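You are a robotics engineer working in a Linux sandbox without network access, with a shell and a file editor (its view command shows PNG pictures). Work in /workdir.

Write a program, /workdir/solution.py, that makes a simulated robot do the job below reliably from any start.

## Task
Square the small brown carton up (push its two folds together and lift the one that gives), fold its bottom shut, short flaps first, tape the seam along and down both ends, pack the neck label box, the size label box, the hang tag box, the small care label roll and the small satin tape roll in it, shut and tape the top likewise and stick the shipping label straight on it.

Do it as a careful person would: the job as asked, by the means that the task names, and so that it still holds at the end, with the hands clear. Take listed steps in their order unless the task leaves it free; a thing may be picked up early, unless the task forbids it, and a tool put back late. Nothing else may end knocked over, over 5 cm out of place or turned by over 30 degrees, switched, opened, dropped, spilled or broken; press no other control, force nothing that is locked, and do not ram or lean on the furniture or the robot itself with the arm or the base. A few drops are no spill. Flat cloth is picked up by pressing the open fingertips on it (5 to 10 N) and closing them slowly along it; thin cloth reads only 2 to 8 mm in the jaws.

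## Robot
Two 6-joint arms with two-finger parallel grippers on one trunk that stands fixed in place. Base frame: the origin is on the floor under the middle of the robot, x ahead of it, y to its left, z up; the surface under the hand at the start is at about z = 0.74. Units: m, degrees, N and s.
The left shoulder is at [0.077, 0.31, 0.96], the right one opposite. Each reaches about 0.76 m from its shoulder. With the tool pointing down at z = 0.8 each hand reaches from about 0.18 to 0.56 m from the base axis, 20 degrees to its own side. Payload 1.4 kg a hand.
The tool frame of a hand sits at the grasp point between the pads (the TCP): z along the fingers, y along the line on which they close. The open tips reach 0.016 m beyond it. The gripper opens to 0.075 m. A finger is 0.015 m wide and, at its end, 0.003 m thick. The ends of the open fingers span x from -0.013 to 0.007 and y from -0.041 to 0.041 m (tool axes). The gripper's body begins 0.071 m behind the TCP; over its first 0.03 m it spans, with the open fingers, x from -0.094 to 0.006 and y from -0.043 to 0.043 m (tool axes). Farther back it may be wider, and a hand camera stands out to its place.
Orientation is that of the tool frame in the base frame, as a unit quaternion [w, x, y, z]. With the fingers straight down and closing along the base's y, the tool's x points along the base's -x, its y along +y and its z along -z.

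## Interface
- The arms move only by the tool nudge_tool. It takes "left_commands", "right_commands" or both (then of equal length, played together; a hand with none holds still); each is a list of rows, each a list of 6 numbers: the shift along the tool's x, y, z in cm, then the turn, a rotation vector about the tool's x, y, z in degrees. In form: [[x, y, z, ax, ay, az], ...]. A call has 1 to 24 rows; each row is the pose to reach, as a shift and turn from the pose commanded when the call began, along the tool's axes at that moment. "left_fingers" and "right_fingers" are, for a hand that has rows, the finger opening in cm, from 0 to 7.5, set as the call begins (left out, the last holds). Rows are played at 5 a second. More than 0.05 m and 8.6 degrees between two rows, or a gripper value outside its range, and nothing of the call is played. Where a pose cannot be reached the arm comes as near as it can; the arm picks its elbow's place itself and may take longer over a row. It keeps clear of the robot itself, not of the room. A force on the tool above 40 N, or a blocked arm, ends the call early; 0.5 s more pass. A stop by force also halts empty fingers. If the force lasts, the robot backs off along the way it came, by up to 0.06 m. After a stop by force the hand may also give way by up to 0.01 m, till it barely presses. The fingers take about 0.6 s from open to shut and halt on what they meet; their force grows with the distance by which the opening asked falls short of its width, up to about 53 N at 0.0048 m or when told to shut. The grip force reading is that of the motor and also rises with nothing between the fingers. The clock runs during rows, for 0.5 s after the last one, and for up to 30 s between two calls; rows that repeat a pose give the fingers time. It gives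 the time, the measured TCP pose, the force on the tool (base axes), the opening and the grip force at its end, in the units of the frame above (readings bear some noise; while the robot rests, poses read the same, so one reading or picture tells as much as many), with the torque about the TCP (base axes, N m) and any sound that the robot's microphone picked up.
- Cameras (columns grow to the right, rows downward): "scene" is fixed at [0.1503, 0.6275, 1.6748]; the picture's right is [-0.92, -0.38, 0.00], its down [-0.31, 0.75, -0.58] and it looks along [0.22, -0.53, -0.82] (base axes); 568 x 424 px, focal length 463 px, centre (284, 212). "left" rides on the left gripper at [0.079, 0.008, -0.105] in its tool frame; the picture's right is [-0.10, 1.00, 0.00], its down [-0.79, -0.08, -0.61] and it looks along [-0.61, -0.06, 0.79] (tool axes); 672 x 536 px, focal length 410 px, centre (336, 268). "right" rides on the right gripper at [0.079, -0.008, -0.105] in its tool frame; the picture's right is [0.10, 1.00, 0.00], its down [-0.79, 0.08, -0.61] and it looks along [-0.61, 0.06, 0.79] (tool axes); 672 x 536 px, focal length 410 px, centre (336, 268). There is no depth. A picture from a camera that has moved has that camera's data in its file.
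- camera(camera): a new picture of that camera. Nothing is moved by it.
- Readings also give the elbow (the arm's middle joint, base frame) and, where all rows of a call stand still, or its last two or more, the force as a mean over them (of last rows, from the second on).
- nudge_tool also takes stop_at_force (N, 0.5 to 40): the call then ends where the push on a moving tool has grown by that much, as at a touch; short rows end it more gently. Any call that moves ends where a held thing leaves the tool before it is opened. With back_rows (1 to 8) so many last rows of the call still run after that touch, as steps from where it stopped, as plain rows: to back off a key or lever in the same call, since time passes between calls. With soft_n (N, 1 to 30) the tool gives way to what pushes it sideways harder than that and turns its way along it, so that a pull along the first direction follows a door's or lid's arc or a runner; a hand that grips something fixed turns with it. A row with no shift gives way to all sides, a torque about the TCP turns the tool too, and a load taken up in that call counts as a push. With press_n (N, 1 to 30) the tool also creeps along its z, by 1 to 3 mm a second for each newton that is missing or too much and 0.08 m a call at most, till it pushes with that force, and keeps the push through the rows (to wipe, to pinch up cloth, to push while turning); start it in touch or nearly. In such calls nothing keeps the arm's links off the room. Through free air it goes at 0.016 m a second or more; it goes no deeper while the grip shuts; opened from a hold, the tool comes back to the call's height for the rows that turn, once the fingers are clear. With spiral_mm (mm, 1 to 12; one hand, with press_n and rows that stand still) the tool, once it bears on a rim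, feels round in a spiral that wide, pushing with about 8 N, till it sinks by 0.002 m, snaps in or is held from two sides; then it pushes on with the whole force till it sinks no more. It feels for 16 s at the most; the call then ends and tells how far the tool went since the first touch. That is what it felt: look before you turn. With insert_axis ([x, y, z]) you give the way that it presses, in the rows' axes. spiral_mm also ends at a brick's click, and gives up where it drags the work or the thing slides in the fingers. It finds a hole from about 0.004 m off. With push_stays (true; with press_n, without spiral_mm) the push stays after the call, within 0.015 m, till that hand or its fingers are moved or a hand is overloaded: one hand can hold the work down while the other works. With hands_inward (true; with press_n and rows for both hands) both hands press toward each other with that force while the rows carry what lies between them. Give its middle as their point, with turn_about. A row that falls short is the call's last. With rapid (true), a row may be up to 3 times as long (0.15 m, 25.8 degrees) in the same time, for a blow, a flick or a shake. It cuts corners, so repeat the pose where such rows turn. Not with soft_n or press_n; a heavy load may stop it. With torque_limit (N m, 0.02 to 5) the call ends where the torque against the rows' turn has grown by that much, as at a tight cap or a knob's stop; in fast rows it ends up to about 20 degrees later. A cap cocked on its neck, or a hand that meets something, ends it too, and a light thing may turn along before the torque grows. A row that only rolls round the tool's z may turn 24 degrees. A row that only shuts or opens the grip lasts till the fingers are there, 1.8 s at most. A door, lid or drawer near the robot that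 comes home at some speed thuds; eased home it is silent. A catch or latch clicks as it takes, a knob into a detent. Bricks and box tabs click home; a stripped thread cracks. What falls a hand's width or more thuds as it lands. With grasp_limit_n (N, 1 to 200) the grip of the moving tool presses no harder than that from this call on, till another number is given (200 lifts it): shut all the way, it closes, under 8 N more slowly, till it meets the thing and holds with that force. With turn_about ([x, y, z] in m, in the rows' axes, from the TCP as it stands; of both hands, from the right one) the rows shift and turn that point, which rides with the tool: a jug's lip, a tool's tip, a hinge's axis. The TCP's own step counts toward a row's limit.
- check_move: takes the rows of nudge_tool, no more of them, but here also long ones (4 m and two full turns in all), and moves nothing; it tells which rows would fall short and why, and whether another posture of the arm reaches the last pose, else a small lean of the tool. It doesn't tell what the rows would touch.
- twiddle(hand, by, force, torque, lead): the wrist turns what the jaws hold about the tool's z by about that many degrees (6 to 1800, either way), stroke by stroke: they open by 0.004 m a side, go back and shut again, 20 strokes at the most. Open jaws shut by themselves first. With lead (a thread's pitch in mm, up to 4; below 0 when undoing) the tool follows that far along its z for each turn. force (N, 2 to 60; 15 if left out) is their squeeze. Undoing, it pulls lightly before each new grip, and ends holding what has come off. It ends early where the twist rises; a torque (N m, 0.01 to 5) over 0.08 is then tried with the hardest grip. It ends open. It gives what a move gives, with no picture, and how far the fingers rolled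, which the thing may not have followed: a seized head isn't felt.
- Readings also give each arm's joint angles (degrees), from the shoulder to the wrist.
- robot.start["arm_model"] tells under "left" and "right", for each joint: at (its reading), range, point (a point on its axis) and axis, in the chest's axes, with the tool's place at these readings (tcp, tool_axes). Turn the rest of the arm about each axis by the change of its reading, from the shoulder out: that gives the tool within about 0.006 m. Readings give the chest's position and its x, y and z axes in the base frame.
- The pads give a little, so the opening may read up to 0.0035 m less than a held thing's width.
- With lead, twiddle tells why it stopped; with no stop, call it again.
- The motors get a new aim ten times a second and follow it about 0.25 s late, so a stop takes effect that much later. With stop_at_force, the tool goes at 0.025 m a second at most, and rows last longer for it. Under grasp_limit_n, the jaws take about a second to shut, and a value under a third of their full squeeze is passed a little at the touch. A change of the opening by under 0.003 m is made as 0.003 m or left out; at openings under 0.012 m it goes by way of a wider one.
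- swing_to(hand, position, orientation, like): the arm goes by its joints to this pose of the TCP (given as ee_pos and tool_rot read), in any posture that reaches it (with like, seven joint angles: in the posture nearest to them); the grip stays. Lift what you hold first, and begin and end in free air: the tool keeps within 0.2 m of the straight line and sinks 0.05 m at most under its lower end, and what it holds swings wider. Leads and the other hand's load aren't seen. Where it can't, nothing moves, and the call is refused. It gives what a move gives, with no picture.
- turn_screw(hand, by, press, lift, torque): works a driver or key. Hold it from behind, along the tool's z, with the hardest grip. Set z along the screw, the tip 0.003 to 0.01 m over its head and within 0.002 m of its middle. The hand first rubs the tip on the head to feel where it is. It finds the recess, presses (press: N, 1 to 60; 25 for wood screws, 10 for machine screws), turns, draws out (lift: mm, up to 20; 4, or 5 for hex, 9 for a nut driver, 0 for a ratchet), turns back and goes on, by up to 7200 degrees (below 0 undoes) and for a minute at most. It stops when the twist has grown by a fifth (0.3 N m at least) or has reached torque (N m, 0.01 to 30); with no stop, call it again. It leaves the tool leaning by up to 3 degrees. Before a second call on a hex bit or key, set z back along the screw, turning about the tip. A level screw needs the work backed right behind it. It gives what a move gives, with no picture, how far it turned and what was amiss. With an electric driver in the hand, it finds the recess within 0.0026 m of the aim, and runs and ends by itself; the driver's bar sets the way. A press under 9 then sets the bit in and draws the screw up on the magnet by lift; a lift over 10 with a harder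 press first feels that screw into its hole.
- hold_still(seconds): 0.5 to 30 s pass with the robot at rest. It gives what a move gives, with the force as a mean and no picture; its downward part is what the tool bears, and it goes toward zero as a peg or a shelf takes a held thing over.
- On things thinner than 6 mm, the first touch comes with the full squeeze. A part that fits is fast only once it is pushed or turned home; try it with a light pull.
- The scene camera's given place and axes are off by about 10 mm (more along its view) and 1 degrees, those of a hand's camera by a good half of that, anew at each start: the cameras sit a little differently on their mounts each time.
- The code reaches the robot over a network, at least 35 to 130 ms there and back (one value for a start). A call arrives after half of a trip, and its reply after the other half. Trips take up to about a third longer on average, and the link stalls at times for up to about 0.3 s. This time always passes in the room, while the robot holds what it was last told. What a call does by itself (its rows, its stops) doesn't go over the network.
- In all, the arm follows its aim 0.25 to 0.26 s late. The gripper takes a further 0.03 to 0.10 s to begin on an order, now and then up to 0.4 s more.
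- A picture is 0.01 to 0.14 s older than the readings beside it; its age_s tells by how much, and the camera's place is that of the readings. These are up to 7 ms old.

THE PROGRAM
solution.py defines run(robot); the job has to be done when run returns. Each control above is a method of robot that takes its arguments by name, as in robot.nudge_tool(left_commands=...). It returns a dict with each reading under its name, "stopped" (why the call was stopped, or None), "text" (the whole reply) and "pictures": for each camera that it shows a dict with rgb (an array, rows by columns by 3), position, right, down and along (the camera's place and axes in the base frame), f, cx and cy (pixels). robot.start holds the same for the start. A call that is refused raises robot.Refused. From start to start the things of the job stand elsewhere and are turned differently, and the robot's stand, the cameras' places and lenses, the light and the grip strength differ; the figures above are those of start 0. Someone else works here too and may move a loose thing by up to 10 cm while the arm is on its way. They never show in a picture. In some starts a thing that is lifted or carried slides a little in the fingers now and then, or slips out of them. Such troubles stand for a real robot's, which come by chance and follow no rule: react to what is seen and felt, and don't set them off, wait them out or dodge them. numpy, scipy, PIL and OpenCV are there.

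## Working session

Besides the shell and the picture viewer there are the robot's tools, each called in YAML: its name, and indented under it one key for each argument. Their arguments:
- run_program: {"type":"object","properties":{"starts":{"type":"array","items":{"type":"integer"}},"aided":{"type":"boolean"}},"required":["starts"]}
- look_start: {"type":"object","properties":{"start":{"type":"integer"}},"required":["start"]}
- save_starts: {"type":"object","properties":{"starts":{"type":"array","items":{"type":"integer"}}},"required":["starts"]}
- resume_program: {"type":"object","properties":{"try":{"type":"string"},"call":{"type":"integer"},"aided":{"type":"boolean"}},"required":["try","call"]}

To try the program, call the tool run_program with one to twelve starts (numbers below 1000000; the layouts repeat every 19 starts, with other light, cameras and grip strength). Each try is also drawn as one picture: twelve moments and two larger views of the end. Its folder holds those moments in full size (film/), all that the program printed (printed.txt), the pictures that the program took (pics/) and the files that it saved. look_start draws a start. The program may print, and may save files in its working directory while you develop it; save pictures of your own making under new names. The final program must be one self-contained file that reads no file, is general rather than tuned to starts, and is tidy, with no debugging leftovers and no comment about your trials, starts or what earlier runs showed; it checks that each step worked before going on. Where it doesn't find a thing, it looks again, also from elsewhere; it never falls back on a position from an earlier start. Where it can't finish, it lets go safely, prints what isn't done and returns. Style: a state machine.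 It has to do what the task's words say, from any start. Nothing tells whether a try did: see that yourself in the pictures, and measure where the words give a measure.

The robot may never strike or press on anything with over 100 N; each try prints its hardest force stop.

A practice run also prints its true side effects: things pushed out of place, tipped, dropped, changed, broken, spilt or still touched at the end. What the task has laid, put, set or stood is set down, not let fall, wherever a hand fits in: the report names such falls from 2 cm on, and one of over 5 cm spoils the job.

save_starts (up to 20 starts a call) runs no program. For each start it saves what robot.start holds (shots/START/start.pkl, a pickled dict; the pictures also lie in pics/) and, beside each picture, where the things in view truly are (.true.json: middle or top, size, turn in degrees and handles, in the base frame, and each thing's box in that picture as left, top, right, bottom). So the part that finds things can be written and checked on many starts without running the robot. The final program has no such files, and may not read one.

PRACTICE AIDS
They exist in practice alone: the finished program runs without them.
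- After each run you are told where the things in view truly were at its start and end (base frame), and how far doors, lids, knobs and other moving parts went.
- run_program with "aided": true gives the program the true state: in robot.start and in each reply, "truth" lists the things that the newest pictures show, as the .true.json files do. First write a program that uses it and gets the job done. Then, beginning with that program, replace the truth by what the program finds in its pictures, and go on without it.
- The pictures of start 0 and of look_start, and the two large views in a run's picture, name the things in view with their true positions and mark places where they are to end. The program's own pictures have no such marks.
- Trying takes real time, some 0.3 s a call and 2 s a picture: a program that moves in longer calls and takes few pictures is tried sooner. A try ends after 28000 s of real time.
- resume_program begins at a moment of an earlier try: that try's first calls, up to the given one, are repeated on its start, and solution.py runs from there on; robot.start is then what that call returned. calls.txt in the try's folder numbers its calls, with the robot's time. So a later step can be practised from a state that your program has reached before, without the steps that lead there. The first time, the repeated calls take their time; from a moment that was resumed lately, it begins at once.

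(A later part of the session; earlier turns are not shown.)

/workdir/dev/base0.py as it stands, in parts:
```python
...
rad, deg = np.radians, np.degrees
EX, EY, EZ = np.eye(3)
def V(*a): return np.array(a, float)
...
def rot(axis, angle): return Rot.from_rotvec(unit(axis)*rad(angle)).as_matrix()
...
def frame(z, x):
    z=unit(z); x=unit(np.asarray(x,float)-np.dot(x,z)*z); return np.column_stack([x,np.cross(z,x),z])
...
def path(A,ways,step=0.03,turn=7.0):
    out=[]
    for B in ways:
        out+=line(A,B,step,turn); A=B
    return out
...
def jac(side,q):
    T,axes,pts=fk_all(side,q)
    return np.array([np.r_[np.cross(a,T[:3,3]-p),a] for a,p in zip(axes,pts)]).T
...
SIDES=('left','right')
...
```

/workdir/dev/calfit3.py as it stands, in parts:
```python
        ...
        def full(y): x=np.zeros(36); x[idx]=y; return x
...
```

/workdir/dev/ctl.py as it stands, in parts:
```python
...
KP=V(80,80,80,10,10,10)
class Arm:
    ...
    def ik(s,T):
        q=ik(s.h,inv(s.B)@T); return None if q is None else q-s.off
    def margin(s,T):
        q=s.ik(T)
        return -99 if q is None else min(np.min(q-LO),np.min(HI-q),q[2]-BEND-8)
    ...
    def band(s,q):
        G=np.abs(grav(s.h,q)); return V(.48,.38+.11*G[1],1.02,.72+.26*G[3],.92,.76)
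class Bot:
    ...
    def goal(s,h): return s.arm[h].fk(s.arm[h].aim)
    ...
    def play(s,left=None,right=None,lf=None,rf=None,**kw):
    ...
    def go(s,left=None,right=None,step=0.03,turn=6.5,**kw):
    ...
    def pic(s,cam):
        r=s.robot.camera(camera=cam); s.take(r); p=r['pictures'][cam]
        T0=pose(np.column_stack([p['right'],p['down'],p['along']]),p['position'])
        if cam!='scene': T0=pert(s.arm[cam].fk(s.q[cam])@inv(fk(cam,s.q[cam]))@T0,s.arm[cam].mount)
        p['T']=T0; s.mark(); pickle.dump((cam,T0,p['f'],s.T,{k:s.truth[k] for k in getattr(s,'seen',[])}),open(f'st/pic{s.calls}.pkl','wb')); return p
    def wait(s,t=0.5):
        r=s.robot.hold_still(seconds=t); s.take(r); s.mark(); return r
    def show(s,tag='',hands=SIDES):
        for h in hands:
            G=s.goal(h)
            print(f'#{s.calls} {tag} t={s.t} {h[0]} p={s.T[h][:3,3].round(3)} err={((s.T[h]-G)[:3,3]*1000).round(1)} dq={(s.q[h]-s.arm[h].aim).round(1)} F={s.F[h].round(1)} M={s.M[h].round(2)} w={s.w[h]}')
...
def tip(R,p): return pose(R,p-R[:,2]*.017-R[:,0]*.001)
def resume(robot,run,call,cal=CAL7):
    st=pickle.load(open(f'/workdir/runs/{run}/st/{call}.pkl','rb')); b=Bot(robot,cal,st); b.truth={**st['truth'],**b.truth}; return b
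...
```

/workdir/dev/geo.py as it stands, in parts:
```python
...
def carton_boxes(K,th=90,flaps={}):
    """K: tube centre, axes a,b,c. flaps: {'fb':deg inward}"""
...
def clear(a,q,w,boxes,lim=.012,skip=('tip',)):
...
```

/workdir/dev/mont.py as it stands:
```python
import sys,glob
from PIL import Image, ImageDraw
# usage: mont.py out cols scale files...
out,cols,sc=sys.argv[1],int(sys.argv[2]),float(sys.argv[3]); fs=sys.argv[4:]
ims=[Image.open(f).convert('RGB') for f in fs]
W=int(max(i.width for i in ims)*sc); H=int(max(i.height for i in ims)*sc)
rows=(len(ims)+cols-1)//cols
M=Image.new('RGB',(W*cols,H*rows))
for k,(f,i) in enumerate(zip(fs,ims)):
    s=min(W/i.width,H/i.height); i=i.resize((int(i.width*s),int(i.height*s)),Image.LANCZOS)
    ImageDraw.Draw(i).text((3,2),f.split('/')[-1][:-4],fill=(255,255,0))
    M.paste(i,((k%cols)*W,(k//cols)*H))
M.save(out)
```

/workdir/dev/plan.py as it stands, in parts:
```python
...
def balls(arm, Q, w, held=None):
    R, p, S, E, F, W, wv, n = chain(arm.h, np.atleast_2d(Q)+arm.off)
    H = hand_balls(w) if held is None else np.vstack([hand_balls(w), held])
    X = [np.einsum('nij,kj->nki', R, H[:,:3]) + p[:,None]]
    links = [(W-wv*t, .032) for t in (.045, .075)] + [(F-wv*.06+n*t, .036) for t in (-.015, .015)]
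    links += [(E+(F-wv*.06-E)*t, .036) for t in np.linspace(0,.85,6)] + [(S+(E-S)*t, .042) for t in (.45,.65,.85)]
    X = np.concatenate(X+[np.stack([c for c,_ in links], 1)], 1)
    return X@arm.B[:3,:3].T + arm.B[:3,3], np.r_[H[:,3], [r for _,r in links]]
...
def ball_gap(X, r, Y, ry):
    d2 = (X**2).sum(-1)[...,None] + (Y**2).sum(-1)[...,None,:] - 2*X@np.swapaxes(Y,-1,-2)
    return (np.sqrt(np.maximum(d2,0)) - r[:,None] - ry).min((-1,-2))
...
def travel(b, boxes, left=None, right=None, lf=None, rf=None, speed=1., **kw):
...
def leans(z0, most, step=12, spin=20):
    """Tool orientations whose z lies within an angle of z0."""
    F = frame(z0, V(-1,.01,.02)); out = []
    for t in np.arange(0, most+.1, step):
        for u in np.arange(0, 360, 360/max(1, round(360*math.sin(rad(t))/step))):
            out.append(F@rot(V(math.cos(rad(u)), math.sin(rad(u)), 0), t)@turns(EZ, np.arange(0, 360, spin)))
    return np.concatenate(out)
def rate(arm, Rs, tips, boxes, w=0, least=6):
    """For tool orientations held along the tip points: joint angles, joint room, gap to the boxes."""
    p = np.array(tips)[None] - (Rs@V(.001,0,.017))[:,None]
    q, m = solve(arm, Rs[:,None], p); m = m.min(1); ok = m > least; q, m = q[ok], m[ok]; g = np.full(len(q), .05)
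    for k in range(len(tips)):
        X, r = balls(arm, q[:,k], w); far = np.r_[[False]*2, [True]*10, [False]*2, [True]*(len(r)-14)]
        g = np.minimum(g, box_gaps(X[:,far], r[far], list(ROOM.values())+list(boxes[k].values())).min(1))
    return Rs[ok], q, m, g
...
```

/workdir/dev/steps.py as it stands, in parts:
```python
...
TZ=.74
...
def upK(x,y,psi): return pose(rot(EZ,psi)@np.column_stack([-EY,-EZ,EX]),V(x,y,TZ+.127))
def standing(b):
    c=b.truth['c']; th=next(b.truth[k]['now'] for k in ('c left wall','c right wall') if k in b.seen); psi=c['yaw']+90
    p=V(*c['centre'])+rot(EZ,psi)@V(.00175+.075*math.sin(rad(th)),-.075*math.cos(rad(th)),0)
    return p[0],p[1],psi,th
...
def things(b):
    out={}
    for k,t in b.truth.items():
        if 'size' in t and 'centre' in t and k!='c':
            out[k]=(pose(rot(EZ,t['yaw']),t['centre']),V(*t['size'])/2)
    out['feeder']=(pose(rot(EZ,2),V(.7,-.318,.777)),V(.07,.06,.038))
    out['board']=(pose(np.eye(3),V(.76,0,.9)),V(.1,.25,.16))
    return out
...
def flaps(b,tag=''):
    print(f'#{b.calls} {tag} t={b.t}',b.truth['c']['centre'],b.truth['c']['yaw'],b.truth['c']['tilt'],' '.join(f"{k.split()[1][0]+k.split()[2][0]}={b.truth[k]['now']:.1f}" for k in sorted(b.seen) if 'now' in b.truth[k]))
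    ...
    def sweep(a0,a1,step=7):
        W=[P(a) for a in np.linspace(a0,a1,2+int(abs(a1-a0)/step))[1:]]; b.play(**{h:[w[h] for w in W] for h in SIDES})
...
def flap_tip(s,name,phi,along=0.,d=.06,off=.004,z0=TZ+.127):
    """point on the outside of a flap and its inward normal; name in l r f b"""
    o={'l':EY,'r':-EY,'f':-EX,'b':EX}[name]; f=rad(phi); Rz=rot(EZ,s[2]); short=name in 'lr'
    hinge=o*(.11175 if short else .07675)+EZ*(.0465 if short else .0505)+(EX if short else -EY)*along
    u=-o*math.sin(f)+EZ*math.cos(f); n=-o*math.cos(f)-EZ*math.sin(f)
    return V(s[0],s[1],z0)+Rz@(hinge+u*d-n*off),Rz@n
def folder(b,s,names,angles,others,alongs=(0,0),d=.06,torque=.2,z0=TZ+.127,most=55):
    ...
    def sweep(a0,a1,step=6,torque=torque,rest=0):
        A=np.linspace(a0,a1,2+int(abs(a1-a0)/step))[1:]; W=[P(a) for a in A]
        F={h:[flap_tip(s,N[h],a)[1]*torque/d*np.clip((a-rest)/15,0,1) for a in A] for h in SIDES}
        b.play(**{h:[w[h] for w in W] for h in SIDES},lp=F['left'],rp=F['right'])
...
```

View /workdir/tmp/m.png

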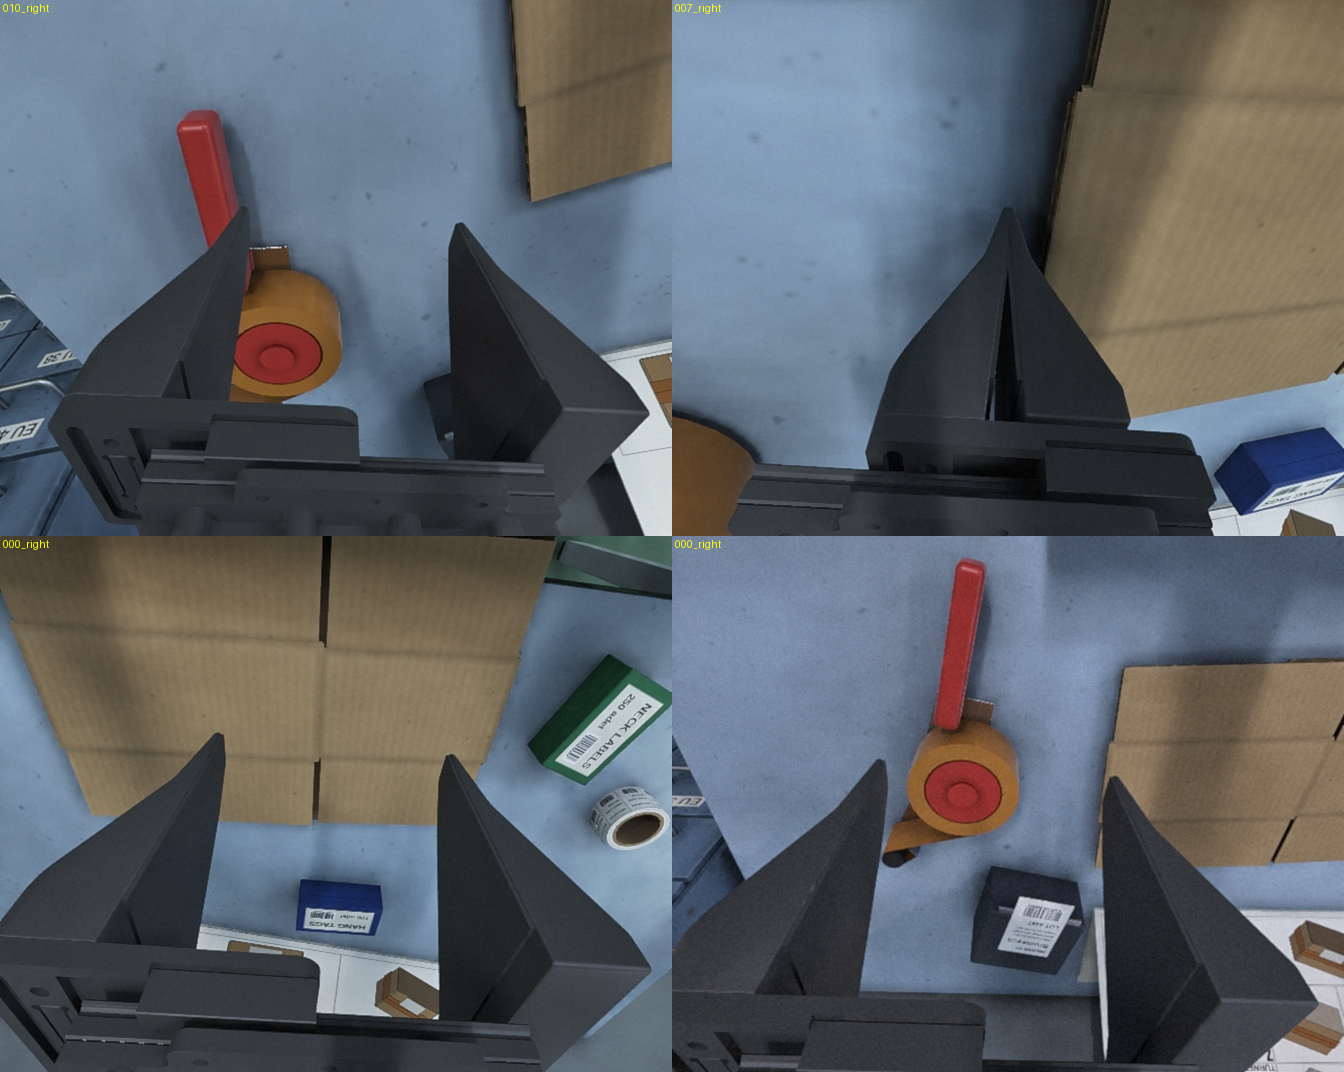

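```bash
cd /workdir; python3 - <<'E'
import cv2,numpy as np
a=cv2.imread('runs/003_start0/pics/004_right.png'); 
for f in ['runs/002_start0','runs/004_start11','runs/006_start7']:
    import glob; print(glob.glob(f+'/*.png'),glob.glob(f+'/film/*')[:2])
E
cat tmp/tri2.py | head -30
```

```text
['runs/002_start0/film.png'] ['runs/002_start0/film/01_0s.png', 'runs/002_start0/film/05_4s.png']
['runs/004_start11/film.png'] ['runs/004_start11/film/04_20s.png', 'runs/004_start11/film/05_26s.png']
['runs/006_start7/film.png'] ['runs/006_start7/film/05_14s.png', 'runs/006_start7/film/03_12s.png']
import sys; sys.path.insert(0,'/workdir/tmp')
from tri import *
import cv2
print('tip',tri({10:(388,92),14:(418.4,147.4),19:(279,160),23:(260.4,124.4)}))
print('base',tri({10:(391,121),14:(407.6,170.6)}))
def ortho(k,z,x0=-.17,x1=.17,y0=-.08,y1=.08,s=3000):
    _,T,f,_,_=C[k]; T=inv(inv(G)@T)
    X,Y=np.meshgrid(np.arange(x0,x1,1/s),np.arange(y1,y0,-1/s)); P=np.stack([X,Y,X*0+z,X*0+1],-1)@T.T
    im=cv2.imread(f'runs/011_start7/pics/{pics[k]}_right.png')
    o=cv2.remap(im,(336+f*P[...,0]/P[...,2]).astype('f4'),(268+f*P[...,1]/P[...,2]).astype('f4'),cv2.INTER_CUBIC)
    o=(255*(o/255)**.7).astype('u1')
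    for x in np.arange(-.16,.17,.02): cv2.line(o,(int((x-x0)*s),0),(int((x-x0)*s),o.shape[0]),(255,255,0),1); cv2.putText(o,f'{x*1000:.0f}',(int((x-x0)*s),12),0,.4,(0,255,255))
    for y in np.arange(-.08,.08,.02): cv2.line(o,(0,int((y1-y)*s)),(o.shape[1],int((y1-y)*s)),(255,255,0),1); cv2.putText(o,f'{y*1000:.0f}',(0,int((y1-y)*s)),0,.4,(0,255,255))
    cv2.putText(o,f'{k} z={z}',(50,40),0,.7,(0,255,255))
    return o
cv2.imwrite('tmp/m.png',np.vstack([np.hstack([ortho(10,.055),ortho(6,.044)]),np.hstack([ortho(10,.002),ortho(27,.044)]),np.hstack([ortho(6,.002),ortho(31,.044)])]))
```

```bash
cd /workdir; ls runs/011_start7/pics/*.png; python3 dev/mont.py tmp/m.png 2 1 $(ls runs/011_start7/pics/*_right.png | sed -n '3,6p')
```

```text
runs/011_start7/pics/000_left.png
runs/011_start7/pics/000_right.png
runs/011_start7/pics/000_scene.png
runs/011_start7/pics/007_right.png
runs/011_start7/pics/012_right.png
runs/011_start7/pics/016_right.png
runs/011_start7/pics/023_right.png
runs/011_start7/pics/028_right.png
runs/011_start7/pics/032_right.png
runs/011_start7/pics/037_right.png
```

View /workdir/tmp/m.png

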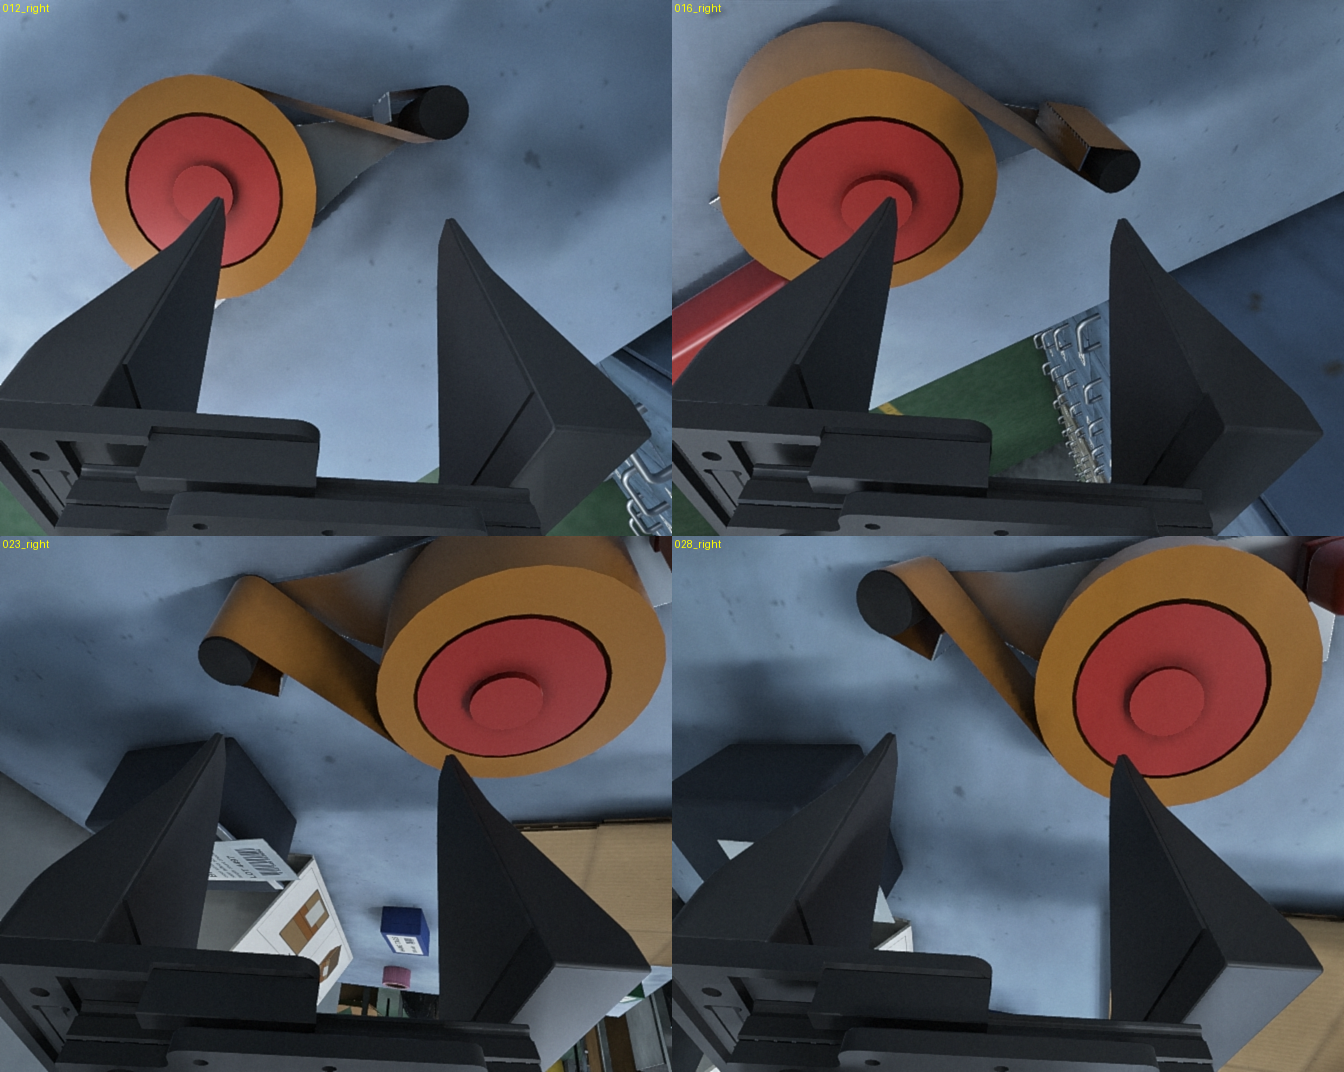

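```bash
cd /workdir
cat > solution.py <<'E'
import sys; sys.path.insert(0,'/workdir/dev')
from steps import *
def force(b,h):
    a=b.arm[h]; qc=ik(h,a.cmd); e=qc-b.q[h]; e=e-a.band(b.q[h])*a.dir
    J=jac(h,b.q[h]+a.off); v=b.T[h][:3,2]*.017; Jt=J[:3]+np.cross(J[3:].T,v).T
    w=1/(KP*a.band(b.q[h])); return np.linalg.lstsq(Jt.T*w[:,None],rad(e)*KP*w,rcond=None)[0]
def run(robot):
    b=resume(robot,'028_start7',75); b.pic('scene')
    s=standing(b); sweep=folder(b,s,'lr',[40,90,130,155],{'lb':80,'rb':80},d=.058,torque=.12)
    sweep(40,110,10,0); sweep(110,152,6,.12); flaps(b,152); b.show(''); print([force(b,h).round(1) for h in SIDES])
    b.wait(9); flaps(b,'held'); sweep(152,40,15,0); flaps(b,'free')
    s=standing(b); sweep=folder(b,s,'bf',[-20,0,30,60,90],{'lb':88,'rb':88},d=.064,torque=.1)
    for a0,a1 in ((-20,5),(5,15),(15,30),(30,45),(45,65),(65,92)):
        sweep(a0,a1,torque=.1+.1*a1/90); flaps(b,a1); print('  ',[(force(b,h).round(1),((b.T[h]-b.goal(h))[:3,3]*1000).round()) for h in SIDES])
    b.wait(9); flaps(b,'held'); b.pic('scene')
    for a0,a1 in ((92,75),(75,60),(60,25)):
        sweep(a0,a1,torque=0); flaps(b,a1); print('  ',[(force(b,h).round(1),((b.T[h]-b.goal(h))[:3,3]*1000).round()) for h in SIDES])
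E
python3 dev/dry.py 028_start7 75 -q 2>&1 | tail -20
```

```text
dry ok, t= 43.800000000000004
```

resume_program:
  try: "028_start7"
  call: 75
  aided: true

```text
start 7: the program ran to its end; ended at 193 s after 18 calls; force stops 0; side effects: ship carton is still touched; ship carton back bottom is still touched; ship carton front bottom is still touched; picture: runs/029_start7/film.png
truly, at the start (base frame, m): small brown carton middle [0.335, -0.004, 0.742], turned -87.0 degrees; neck label box middle [0.322, 0.181, 0.757], turned -19.0 degrees; small brown carton inside top [0.29, -0.006, 0.818], turned -87.0 degrees; size label box middle [0.365, 0.431, 0.755], turned -167.0 degrees; hang tag box middle [0.584, 0.002, 0.758], turned -90.0 degrees; small care label roll middle [0.416, 0.265, 0.756], turned -94.0 degrees; small satin tape roll middle [0.654, 0.303, 0.756], turned -13.0 degrees; shipping label middle [0.667, -0.318, 0.815], turned -88.0 degrees; small brown carton front bottom flap middle [0.246, -0.008, 0.742], turned to 0.0 degrees (shut 90.0, open 0.0); small brown carton left bottom flap middle [0.248, 0.027, 0.748], turned to 0.0 degrees (shut 90.0, open 0.0); small brown carton left wall middle [0.333, 0.032, 0.748], turned to 2.0 degrees (shut 90.0, open 0.0); small brown carton back bottom flap middle [0.254, -0.158, 0.751], turned to 0.0 degrees (shut 90.0, open 0.0); small brown carton back wall middle [0.343, -0.153, 0.751], turned to 178.0 degrees (shut 90.0, open 0.0); small brown carton left top flap middle [0.418, 0.036, 0.748], turned to 0.0 degrees (shut 90.0, open 0.0); small brown carton front top flap middle [0.423, 0.001, 0.742], turned to 0.0 degrees (shut 90.0, open 0.0); small brown carton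 back top flap middle [0.431, -0.148, 0.751], turned to 0.0 degrees (shut 90.0, open 0.0)
truly, at the end (base frame, m): small brown carton middle [0.366, -0.058, 0.9], turned -51.0 degrees; neck label box middle [0.27, 0.418, 0.757], turned -10.0 degrees; small brown carton inside top [0.427, -0.003, 0.935], turned -51.0 degrees; size label box middle [0.365, 0.431, 0.755], turned -167.0 degrees; hang tag box middle [0.54, 0.329, 0.758], turned -28.0 degrees; small care label roll middle [0.457, 0.421, 0.756], turned -94.0 degrees; small satin tape roll middle [0.654, 0.303, 0.756], turned -13.0 degrees; shipping label middle [0.667, -0.318, 0.815], turned -88.0 degrees; small brown carton back bottom flap middle [0.488, 0.045, 0.969], turned to 6.1 degrees (shut 90.0, open 0.0); small brown carton front bottom flap middle [0.375, -0.041, 0.987], turned to 8.6 degrees (shut 90.0, open 0.0); small brown carton back wall middle [0.487, 0.035, 0.881], turned to 91.6 degrees (shut 90.0, open 0.0); small brown carton left bottom flap middle [0.381, 0.051, 0.924], turned to 100.8 degrees (shut 90.0, open 0.0); small brown carton right bottom flap middle [0.477, -0.06, 0.951], turned to 78.6 degrees (shut 90.0, open 0.0); small brown carton front top flap middle [0.362, -0.07, 0.812], turned to -0.1 degrees (shut 90.0, open 0.0); small brown carton left wall middle [0.356, 0.075, 0.881], turned to 88.5 degrees (shut 90.0, open 0.0); small brown carton right wall middle [0.498, -0.097, 0.9], turned to 88.5 degrees (shut 90.0, open 0.0)
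truly, parts that move: small brown carton front bottom flap turns from 90 (shut) to 0 (open) degrees: 0 at the start, -1.5 to 21.7 on the way, 8.6 at the end; small brown carton left bottom flap turns from 90 (shut) to 0 (open) degrees: 0 at the start, -0.7 to 166.3 on the way, 100.8 at the end; small brown carton left wall turns from 90 (shut) to 0 (open) degrees: 2 at the start, 2 to 135 on the way, 88.5 at the end; small brown carton back bottom flap turns from 90 (shut) to 0 (open) degrees: 0 at the start, -5.4 to 7 on the way, 6.1 at the end; small brown carton back wall turns from 90 (shut) to 0 (open) degrees: 178 at the start, 45 to 178 on the way, 91.6 at the end; small brown carton left top flap turns from 90 (shut) to 0 (open) degrees: 0 at the start, -1.2 to 0 on the way, -1.2 at the end; small brown carton front top flap turns from 90 (shut) to 0 (open) degrees: 0 at the start, -10.9 to 0 on the way, -0.1 at the end; small brown carton back top flap turns from 90 (shut) to 0 (open) degrees: 0 at the start, 0 to 7 on the way, 1 at the end
.2 lw=88.3 rb=126.3 rw=88.3
#81 free t=165.7 [0.37, -0.049, 0.866] -51.0 90 bb=-5.4 bw=91.5 fb=-1.3 lb=100.9 lt=-1.2 lw=88.5 rb=78.6 rw=88.5
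pair [(array([ 0.18, -0.67, -0.72]), array([-0.89, -0.42,  0.17]), 41, 9), (array([ 0.47,  0.27, -0.84]), array([-0.66,  0.73, -0.14]), 39, 11)] 18
#82 beside t=170.5 [0.37, -0.049, 0.866] -51.0 90 bb=-5.4 bt=0.7 bw=91.5 fb=-1.3 lb=100.9 lw=88.5 rb=78.6 rw=88.5
#83 5 t=172.1 [0.37, -0.049, 0.866] -51.0 90 bb=-4.2 bt=0.7 bw=92.1 fb=2.3 lb=100.9 lw=87.9 rb=78.5 rw=87.9
   [(array([-1.3, -0.3,  0.7]), array([ 4.,  2., -5.])), (array([-0.1, -0.3,  1.1]), array([-2., -1., -5.]))]
#84 15 t=173.1 [0.37, -0.049, 0.866] -51.0 90 bb=0.2 bt=0.8 bw=92.6 fb=10.6 lb=100.9 lw=87.4 rb=78.5 rw=87.4
   [(array([-2.6, -2.6, -0.6]), array([ 8.,  7., -6.])), (array([1.2, 1. , 0. ]), array([-3., -3., -4.]))]
#85 30 t=174.2 [0.371, -0.049, 0.866] -52.0 90 bb=6.9 bt=1.3 bw=91.4 fb=21.0 lb=100.9 lw=88.6 rb=78.7 rw=88.6
   [(array([-4. , -3.5, -1.5]), array([17., 12., -5.])), (array([ 2. ,  1.6, -0.6]), array([-8., -6., -8.]))]
#86 45 t=175.4 [0.373, -0.047, 0.866] -52.0 90 bb=7.0 bt=3.1 bw=91.5 fb=21.4 lb=100.9 lw=88.5 rb=78.8 rw=88.5
   [(array([-5.7, -5.2, -2.4]), array([31., 19., -7.])), (array([ 4.6,  3.7, -3. ]), array([-22., -14., -13.]))]
#87 65 t=177.0 [0.378, -0.044, 0.866] -52.0 90 bb=6.5 bt=7.0 bw=91.5 fb=21.7 lb=100.9 lw=88.5 rb=79.0 rw=88.5
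   [(array([-7.7, -6.5, -2.8]), array([47., 30., -7.])), (array([ 7.2,  6.5, -7.6]), array([-33., -22., -13.]))]
#88 92 t=178.6 [0.384, -0.039, 0.866] -52.0 90 bb=0.9 bt=6.0 bw=92.5 fb=8.6 ft=-10.1 lb=100.9 lw=87.5 rb=78.5
   [(array([-7.6, -8.2, -3.8]), array([61., 38.,  1.])), (array([  9.2,   9.2, -14.5]), array([-38., -26.,  -3.]))]
#89 held t=188.2 [0.384, -0.039, 0.865] -52.0 90 bb=0.9 bt=6.8 bw=92.5 fb=8.6 ft=-10.9 lb=100.8 lw=87.5 rb=78.5
#91 75 t=189.7 [0.381, -0.04, 0.866] -50.0 89 bb=0.9 bt=1.0 bw=91.5 fb=8.6 ft=-6.3 lb=100.8 lw=88.6 rb=78.5
   [(array([-7.7, -8. ,  1. ]), array([54., 40., -9.])), (array([ 6.4,  5.5, -3.7]), array([-38., -25., -19.]))]
#92 60 t=190.9 [0.377, -0.044, 0.866] -50.0 88 bb=4.9 bw=91.8 fb=8.6 ft=-0.1 lb=100.8 lw=88.2 rb=78.5 rw=88.2
   [(array([-6.5, -5.7,  0. ]), array([45., 28., -5.])), (array([4.7, 3.4, 1.2]), array([-36., -26., -32.]))]
#93 25 t=192.7 [0.366, -0.058, 0.9] -51.0 97 bb=6.1 bw=91.6 fb=8.6 ft=-0.1 lb=100.8 lw=88.5 rb=78.6 rw=88.5
   [(array([-3. , -1.4,  1.1]), array([16., 10., -4.])), (array([2.4, 1. , 2.9]), array([-22., -13., -24.]))]
```

```bash
cd /workdir; head -c 1800 runs/029_start7/printed.txt
```

```text
pair [(array([-0.  , -0.19, -0.98]), array([-0.7 ,  0.7 , -0.13]), 15, 5), (array([ 0.19,  0.32, -0.93]), array([-0.71,  0.7 ,  0.1 ]), 25, -10)] 20
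#77 beside t=149.5 [0.361, -0.041, 0.866] -52.0 90 bb=-5.4 bw=92.6 fb=0.0 lb=88.0 lw=87.4 rb=78.6 rt=0.9 rw=87.4
#79 152 t=153.9 [0.372, -0.048, 0.872] -50.0 90 bb=-5.4 bw=92.2 fb=-1.3 lb=166.3 lt=-1.2 lw=87.8 rb=126.2 rw=87.8
#79  t=153.9 l p=[0.374 0.07  0.878] err=[-0.7 -0.  -3.2] dq=[ 0.1  0.5  0.  -0.  -0.1 -0.2] F=[ 8.1 -6.3  1.3] M=[0.09 0.04 0.14] w=0.0
#79  t=153.9 r p=[ 0.472 -0.056  0.902] err=[ 0.8 10.7 22.1] dq=[ 0.3 -1.6 -1.1  0.4 -2.8  0.3] F=[-11.6   0.5   8. ] M=[-0.42 -0.06 -0.18] w=0.0
[array([-0.9,  1.5,  0.2]), array([ 2.7, -1. , -5.8])]
#80 held t=163.5 [0.373, -0.048, 0.872] -50.0 90 bb=-5.4 bw=91.7 fb=-1.3 lb=166.0 lt=-1.2 lw=88.3 rb=126.3 rw=88.3
#81 free t=165.7 [0.37, -0.049, 0.866] -51.0 90 bb=-5.4 bw=91.5 fb=-1.3 lb=100.9 lt=-1.2 lw=88.5 rb=78.6 rw=88.5
pair [(array([ 0.18, -0.67, -0.72]), array([-0.89, -0.42,  0.17]), 41, 9), (array([ 0.47,  0.27, -0.84]), array([-0.66,  0.73, -0.14]), 39, 11)] 18
#82 beside t=170.5 [0.37, -0.049, 0.866] -51.0 90 bb=-5.4 bt=0.7 bw=91.5 fb=-1.3 lb=100.9 lw=88.5 rb=78.6 rw=88.5
#83 5 t=172.1 [0.37, -0.049, 0.866] -51.0 90 bb=-4.2 bt=0.7 bw=92.1 fb=2.3 lb=100.9 lw=87.9 rb=78.5 rw=87.9
   [(array([-1.3, -0.3,  0.7]), array([ 4.,  2., -5.])), (array([-0.1, -0.3,  1.1]), array([-2., -1., -5.]))]
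#84 15 t=173.1 [0.37, -0.049, 0.866] -51.0 90 bb=0.2 bt=0.8 bw=92.6 fb=10.6 lb=100.9 lw=87.4 rb=78.5 rw=87.4
   [(array([-2.6, -2.6, -0.6]), array([ 8.,  7., -6.])), (array([1.2, 1. , 0. ]), array([-3., -3., -4.]))]
#85 30 t=174.2 [0.371, -0.049, 0.866] -52.0 90 bb=6.9 bt=1.3 bw=91.4 fb=21.0 lb=100.9 lw=88.6 rb=78.7 rw=88.6
   [(array([-4. , -3.5, -1.5]), array([17., 12., -5.
```

View /workdir/runs/029_start7/film.png

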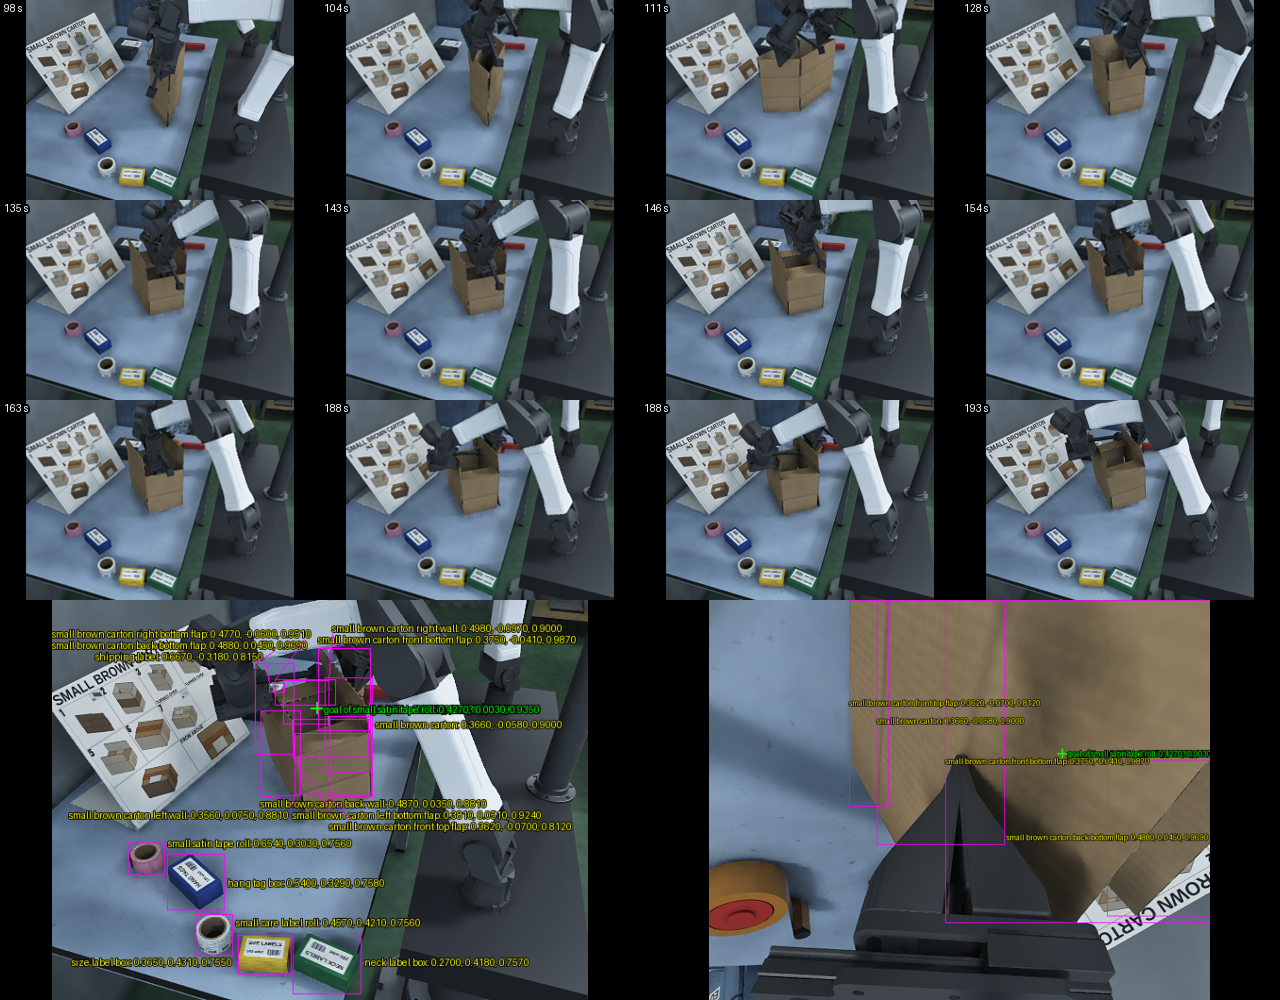

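```bash
cd /workdir
cat >> dev/steps.py <<'E'
def force(b,h):
    a=b.arm[h]; qc=ik(h,a.cmd); e=qc-b.q[h]; e=e-a.band(b.q[h])*a.dir
    J=jac(h,b.q[h]+a.off); v=b.T[h][:3,2]*.017; Jt=J[:3]+np.cross(J[3:].T,v).T
    w=1/(KP*a.band(b.q[h])); return np.linalg.lstsq(Jt.T*w[:,None],rad(e)*KP*w,rcond=None)[0]
def lag(b,hands=SIDES): print('   ',[(force(b,h).round(1),((b.T[h]-b.goal(h))[:3,3]*1000).round()) for h in hands])
def pick(b,h,Rs,tips,boxes,others=None,w=0,cost=None,wo=0):
    R,q,m,g=rate(b.arm[h],Rs,tips,boxes,w); G=np.full(len(q),.04); o=SIDES[h=='left']
    for k,T in enumerate(others or []):
        if T is None: continue
        Y,ry=balls(b.arm[o],b.arm[o].ik(T),wo); G=np.minimum(G,ball_gap(*balls(b.arm[h],q[:,k],w),Y[0],ry))
    i=np.argmax(np.minimum(m,25)/25+np.minimum(g,.012)/.006+G/.015-(cost(R) if cost else 0))
    print('pick',h,R[i][:,2].round(2),R[i][:,0].round(2),round(m[i]),round(g[i]*1000),round(G[i]*1000)); return R[i]
def local(s,X,Y,Z,z0=TZ+.127): return V(s[0],s[1],z0)+rot(EZ,s[2])@V(X,Y,Z)
def bridge(s,up,X=-.022,lean=37,z0=TZ+.127):
    l=rad(lean); return tip(rot(EZ,s[2])@frame(V(0,math.sin(l),-math.cos(l)),EY),local(s,X,.058,.0465+up,z0))
def shut(b,s,z0=TZ+.127,e='b'):
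    K=upK(*s[:3]); K[2,3]=z0; bx=lambda sf,bk,fr:carton_boxes(K,90,{'lb':sf,'rb':sf,'bb':bk,'fb':fr})
    D=lambda a:np.interp(a,[0,45,92],[.068,.05,.048]); up=lambda R:2*(1+R[:,2,2])
    A=[-20,0,25,50,92]; H=bridge(s,-.006,z0=z0); H1=bridge(s,.10,z0=z0)
    RL=pick(b,'left',leans(-EZ,66,11,15),[flap_tip(s,'b',a,0,D(a),z0=z0)[0] for a in A],[bx(95,max(a,0)+4,0) for a in A],[H,H,H,H,None],cost=up)
    PL=lambda a:tip(RL,flap_tip(s,'b',a,0,D(a),z0=z0)[0])
    print('bridge margin',b.arm['right'].margin(H),b.arm['right'].margin(H1),clear(b.arm['right'],b.arm['right'].ik(H),0,bx(95,45,0)))
    travel(b,{**things(b),**bx(65,0,0)},left=PL(-20),right=bridge(s,.045,z0=z0),lf=0,rf=0); flaps(b,'beside')
    b.go(right=H,step=.012,rp=-EZ*4); flaps(b,'bridge'); lag(b,['right'])
    def sweep(h,P,n,a0,a1,k=.0045,rest=0):
        A=np.linspace(a0,a1,2+int(abs(a1-a0)/6))[1:]
        b.play(**{h:[P(a) for a in A],h[0]+'p':[flap_tip(s,n,a)[1]*k*np.clip(a-rest,0,99)/D(a)*(1.4 if a<40 else 1) for a in A]}); flaps(b,f'{n}{a1}'); lag(b,[h])
    for a0,a1 in ((-20,15),(15,32),(32,50)): sweep('left',PL,'b',a0,a1)
    b.pic('scene'); b.go(right=H1,step=.025,rp=[EZ*0]); flaps(b,'up')
    sweep('left',PL,'b',50,93)
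    A=[-20,0,30,60,92]; RR=pick(b,'right',leans(-EZ,66,11,15),[flap_tip(s,'f',a,0,.058,z0=z0)[0] for a in A],[bx(92,92,max(a,0)+4) for a in A],[PL(93)]*5,cost=up)
    PR=lambda a:tip(RR,flap_tip(s,'f',a,0,.058,z0=z0)[0])
    travel(b,{**things(b),**bx(90,90,0)},right=PR(-20))
    for a0,a1 in ((-20,30),(30,60),(60,93)): sweep('right',PR,'f',a0,a1,.004)
    b.wait(7); flaps(b,'held'); b.pic('scene')
    A=np.linspace(93,30,7)[1:]; b.play(left=[PL(a) for a in A],right=[PR(a) for a in A],lp=[EZ*0],rp=[EZ*0]); flaps(b,'free')
E
cat > solution.py <<'E'
import sys; sys.path.insert(0,'/workdir/dev')
from steps import *
def run(robot):
    b=resume(robot,'028_start7',68); b.pic('scene')
    s=standing(b); sweep=folder(b,s,'lr',[-18,0,45,90,112],{},d=.055,torque=.18)
    sweep(-18,112); flaps(b,112); lag(b)
    b.wait(3); flaps(b,'held'); sweep(112,30,15,0); flaps(b,'free')
    shut(b,standing(b))
E
python3 dev/dry.py 028_start7 68 2>&1 | grep -v '^#\|^   ' | tail -20
```

```text
pair [(array([ 0.68, -0.15, -0.72]), array([-0.72, -0.3 , -0.62]), 46, 7), (array([ 0.19,  0.51, -0.84]), array([-0.98,  0.06, -0.19]), 22, 6)] 40
  >70 ['']
  >71 ['']
  >73 ['']
pick left [ 0.18 -0.51 -0.84] [-0.96 -0.26 -0.05] 28 10 16
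bridge margin 11.881193927953248 -16.086859991907772 [(-1, 'finger', 'rb'), (1, 'body', 'bb'), (3, 'body', 'rb'), (6, 'finger', 'lb'), (8, 'body', 'fb'), (8, 'body', 'fw')]
  >74 ['']
  >75 ['']
  >76 ['']
  >77 ['']
  >78 ['']
Traceback (most recent call last):
  File "/workdir/dev/dry.py", line 32, in <module>
  File "/workdir/solution.py", line 8, in run
  File "/workdir/dev/steps.py", line 181, in shut
  File "/workdir/dev/ctl.py", line 116, in go
  File "/workdir/dev/ctl.py", line 71, in play
RuntimeError: right unreachable [(3, array([28., 50., 42., 96., 53., 78.])), (4, array([ 28.,  53.,  31., 104.,  53.,  78.]))] of 5
```

```bash
cd /workdir; python3 - <<'E'
s=open('dev/steps.py').read()
s=s.replace("H1=bridge(s,.10,z0=z0)","H1=bridge(s,.05,z0=z0)")
s=s.replace("""    sweep('left',PL,'b',50,93)
    A=[-20,0,30,60,92]; RR""","""    A=[-20,0,30,60,92]; RR""")
s=s.replace("""    travel(b,{**things(b),**bx(90,90,0)},right=PR(-20))
""","""    travel(b,{**things(b),**bx(85,50,0)},right=PR(-20)); flaps(b,'round')
    sweep('left',PL,'b',50,93)
""")
open('dev/steps.py','w').write(s)
E
python3 dev/dry.py 028_start7 68 2>&1 | grep -v '^#\|^   \|^  >' | tail -20
```

```text
dry ok, t= 44.39999999999999
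pair [(array([ 0.68, -0.15, -0.72]), array([-0.72, -0.3 , -0.62]), 46, 7), (array([ 0.19,  0.51, -0.84]), array([-0.98,  0.06, -0.19]), 22, 6)] 40
pick left [ 0.18 -0.51 -0.84] [-0.96 -0.26 -0.05] 28 10 16
bridge margin 11.881193927953248 -0.44043988504544984 [(-1, 'finger', 'rb'), (1, 'body', 'bb'), (3, 'body', 'rb'), (6, 'finger', 'lb'), (8, 'body', 'fb'), (8, 'body', 'fw')]
pick right [ 0.66  0.23 -0.72] [-0.59  0.75 -0.3 ] 37 12 39
```

resume_program:
  try: "028_start7"
  call: 68
  aided: true

```text
start 7: the program crashed; ended at 138 s after 5 calls; force stops 0; side effects: none; picture: runs/030_start7/film.png
truly, at the start (base frame, m): small brown carton middle [0.335, -0.004, 0.742], turned -87.0 degrees; neck label box middle [0.322, 0.181, 0.757], turned -19.0 degrees; small brown carton inside top [0.29, -0.006, 0.818], turned -87.0 degrees; size label box middle [0.365, 0.431, 0.755], turned -167.0 degrees; hang tag box middle [0.584, 0.002, 0.758], turned -90.0 degrees; small care label roll middle [0.416, 0.265, 0.756], turned -94.0 degrees; small satin tape roll middle [0.654, 0.303, 0.756], turned -13.0 degrees; shipping label middle [0.667, -0.318, 0.815], turned -88.0 degrees; small brown carton front bottom flap middle [0.246, -0.008, 0.742], turned to 0.0 degrees (shut 90.0, open 0.0); small brown carton left bottom flap middle [0.248, 0.027, 0.748], turned to 0.0 degrees (shut 90.0, open 0.0); small brown carton left wall middle [0.333, 0.032, 0.748], turned to 2.0 degrees (shut 90.0, open 0.0); small brown carton back bottom flap middle [0.254, -0.158, 0.751], turned to 0.0 degrees (shut 90.0, open 0.0); small brown carton back wall middle [0.343, -0.153, 0.751], turned to 178.0 degrees (shut 90.0, open 0.0); small brown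 carton left top flap middle [0.418, 0.036, 0.748], turned to 0.0 degrees (shut 90.0, open 0.0); small brown carton front top flap middle [0.423, 0.001, 0.742], turned to 0.0 degrees (shut 90.0, open 0.0); small brown carton back top flap middle [0.431, -0.148, 0.751], turned to 0.0 degrees (shut 90.0, open 0.0)
truly, at the end (base frame, m): small brown carton middle [0.338, -0.016, 0.866], turned -41.0 degrees; neck label box middle [0.27, 0.418, 0.757], turned -10.0 degrees; size label box middle [0.365, 0.431, 0.755], turned -167.0 degrees; hang tag box middle [0.54, 0.329, 0.758], turned -28.0 degrees; small care label roll middle [0.457, 0.421, 0.756], turned -94.0 degrees; small satin tape roll middle [0.654, 0.303, 0.756], turned -13.0 degrees; shipping label middle [0.667, -0.318, 0.815], turned -88.0 degrees; small brown carton right bottom flap middle [0.464, -0.025, 0.951], turned to 12.2 degrees (shut 90.0, open 0.0); small brown carton left bottom flap middle [0.328, 0.096, 0.932], turned to 60.8 degrees (shut 90.0, open 0.0); small brown carton back bottom flap middle [0.437, 0.106, 0.955], turned to -5.4 degrees (shut 90.0, open 0.0); small brown carton front bottom flap middle [0.337, -0.017, 0.955], turned to -1.1 degrees (shut 90.0, open 0.0); small brown carton right wall middle [0.471, -0.03, 0.866], turned to 91.7 degrees (shut 90.0, open 0.0); small brown carton left wall middle [0.302, 0.117, 0.866], turned to 91.7 degrees (shut 90.0, open 0.0); small brown carton back wall middle [0.435, 0.103, 0.866], turned to 88.3 degrees (shut 90.0, open 0.0); small brown carton right top flap middle [0.47, -0.029, 0.782], turned to 0.9 degrees (shut 90.0, open 0.0); small brown carton left top flap middle [0.301, 0.117, 0.782], turned to -1.1 degrees (shut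 90.0, open 0.0)
truly, parts that move: small brown carton front bottom flap turns from 90 (shut) to 0 (open) degrees: 0 at the start, -1.2 to 0.1 on the way, -1.1 at the end; small brown carton left bottom flap turns from 90 (shut) to 0 (open) degrees: 0 at the start, -0.7 to 107.4 on the way, 60.8 at the end; small brown carton left wall turns from 90 (shut) to 0 (open) degrees: 2 at the start, 2 to 135 on the way, 91.7 at the end; small brown carton back bottom flap turns from 90 (shut) to 0 (open) degrees: 0 at the start, -5.4 to 0 on the way, -5.4 at the end; small brown carton back wall turns from 90 (shut) to 0 (open) degrees: 178 at the start, 45 to 178 on the way, 88.3 at the end; small brown carton left top flap turns from 90 (shut) to 0 (open) degrees: 0 at the start, -1.2 to 0 on the way, -1.1 at the end; small brown carton front top flap turns from 90 (shut) to 0 (open) degrees: 0 at the start, 0 to 0 on the way, 0 at the end; small brown carton back top flap turns from 90 (shut) to 0 (open) degrees: 0 at the start, 0 to 0 on the way, 0 at the end
pair [(array([ 0.68, -0.15, -0.72]), array([-0.72, -0.3 , -0.62]), 46, 7), (array([ 0.19,  0.51, -0.84]), array([-0.98,  0.06, -0.19]), 22, 6)] 40
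#70 beside t=127.5 [0.362, -0.047, 0.866] -52.0 90 bb=-5.4 bw=89.3 fb=0.1 lb=0.5 lw=90.7 rb=0.1 rt=0.9 rw=90.7
#71 112 t=132.5 [0.341, -0.013, 0.866] -48.0 90 bb=-5.4 bw=87.6 fb=-1.2 lb=107.4 lw=92.4 rb=12.3 rt=0.9 rw=92.4
    [(array([-1. ,  0.1, -1. ]), array([ -6.,  11., -12.])), (array([-0.8,  0.7, -3.3]), array([  6., -11., -13.]))]
#72 held t=136.1 [0.341, -0.012, 0.866] -48.0 90 bb=-5.4 bw=87.5 fb=-1.1 lb=107.3 lw=92.5 rb=12.2 rt=0.9 rw=92.5
#73 free t=138.1 [0.338, -0.016, 0.866] -41.0 90 bb=-5.4 bw=88.3 fb=-1.1 lb=60.8 lw=91.7 rb=12.2 rt=0.9 rw=91.7
pick left [ 0.18 -0.51 -0.84] [-0.88 -0.46  0.09] 34 11 17
bridge margin 5.495271153931483 -7.849950217105459 [(-1, 'finger', 'rb'), (1, 'body', 'bb'), (3, 'body', 'rb'), (6, 'finger', 'lb'), (8, 'body', 'fb'), (8, 'body', 'fw')]
Traceback (most recent call last):
  File "solution.py", line 8, in run
    shut(b,standing(b))
    ~~~~^^^^^^^^^^^^^^^
  File "/workdir/dev/steps.py", line 175, in shut
    travel(b,{**things(b),**bx(65,0,0)},left=PL(-20),right=bridge(s,.045,z0=z0),lf=0,rf=0); flaps(b,'beside')
    ~~~~~~^^^^^^^^^^^^^^^^^^^^^^^^^^^^^^^^^^^^^^^^^^^^^^^^^^^^^^^^^^^^^^^^^^^^^^^^^^^^^^^^
  File "/workdir/dev/plan.py", line 92, in travel
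    if G[h] is None or b.arm[h].margin(b.arm[h].fk(G[h]))<-1: raise RuntimeError(f'{h} unreachable {G[h]}')
                                                              ^^^^^^^^^^^^^^^^^^^^^^^^^^^^^^^^^^^^^^^^^^^^^
RuntimeError: right unreachable [34.9144 53.4862 43.5802 94.4476 53.4154 72.4673]
```

```bash
cd /workdir; ls runs/030_start7/film; grep -h "parts that move" -A0 runs/030_start7/*.txt | head -0; python3 dev/mont.py tmp/m.png 2 1 $(ls runs/030_start7/film/*.png | sort | tail -4)
```

```text
00_98s.png
01_104s.png
02_104s.png
03_111s.png
04_111s.png
05_117s.png
06_117s.png
07_123s.png
08_123s.png
09_132s.png
10_132s.png
11_138s.png
```

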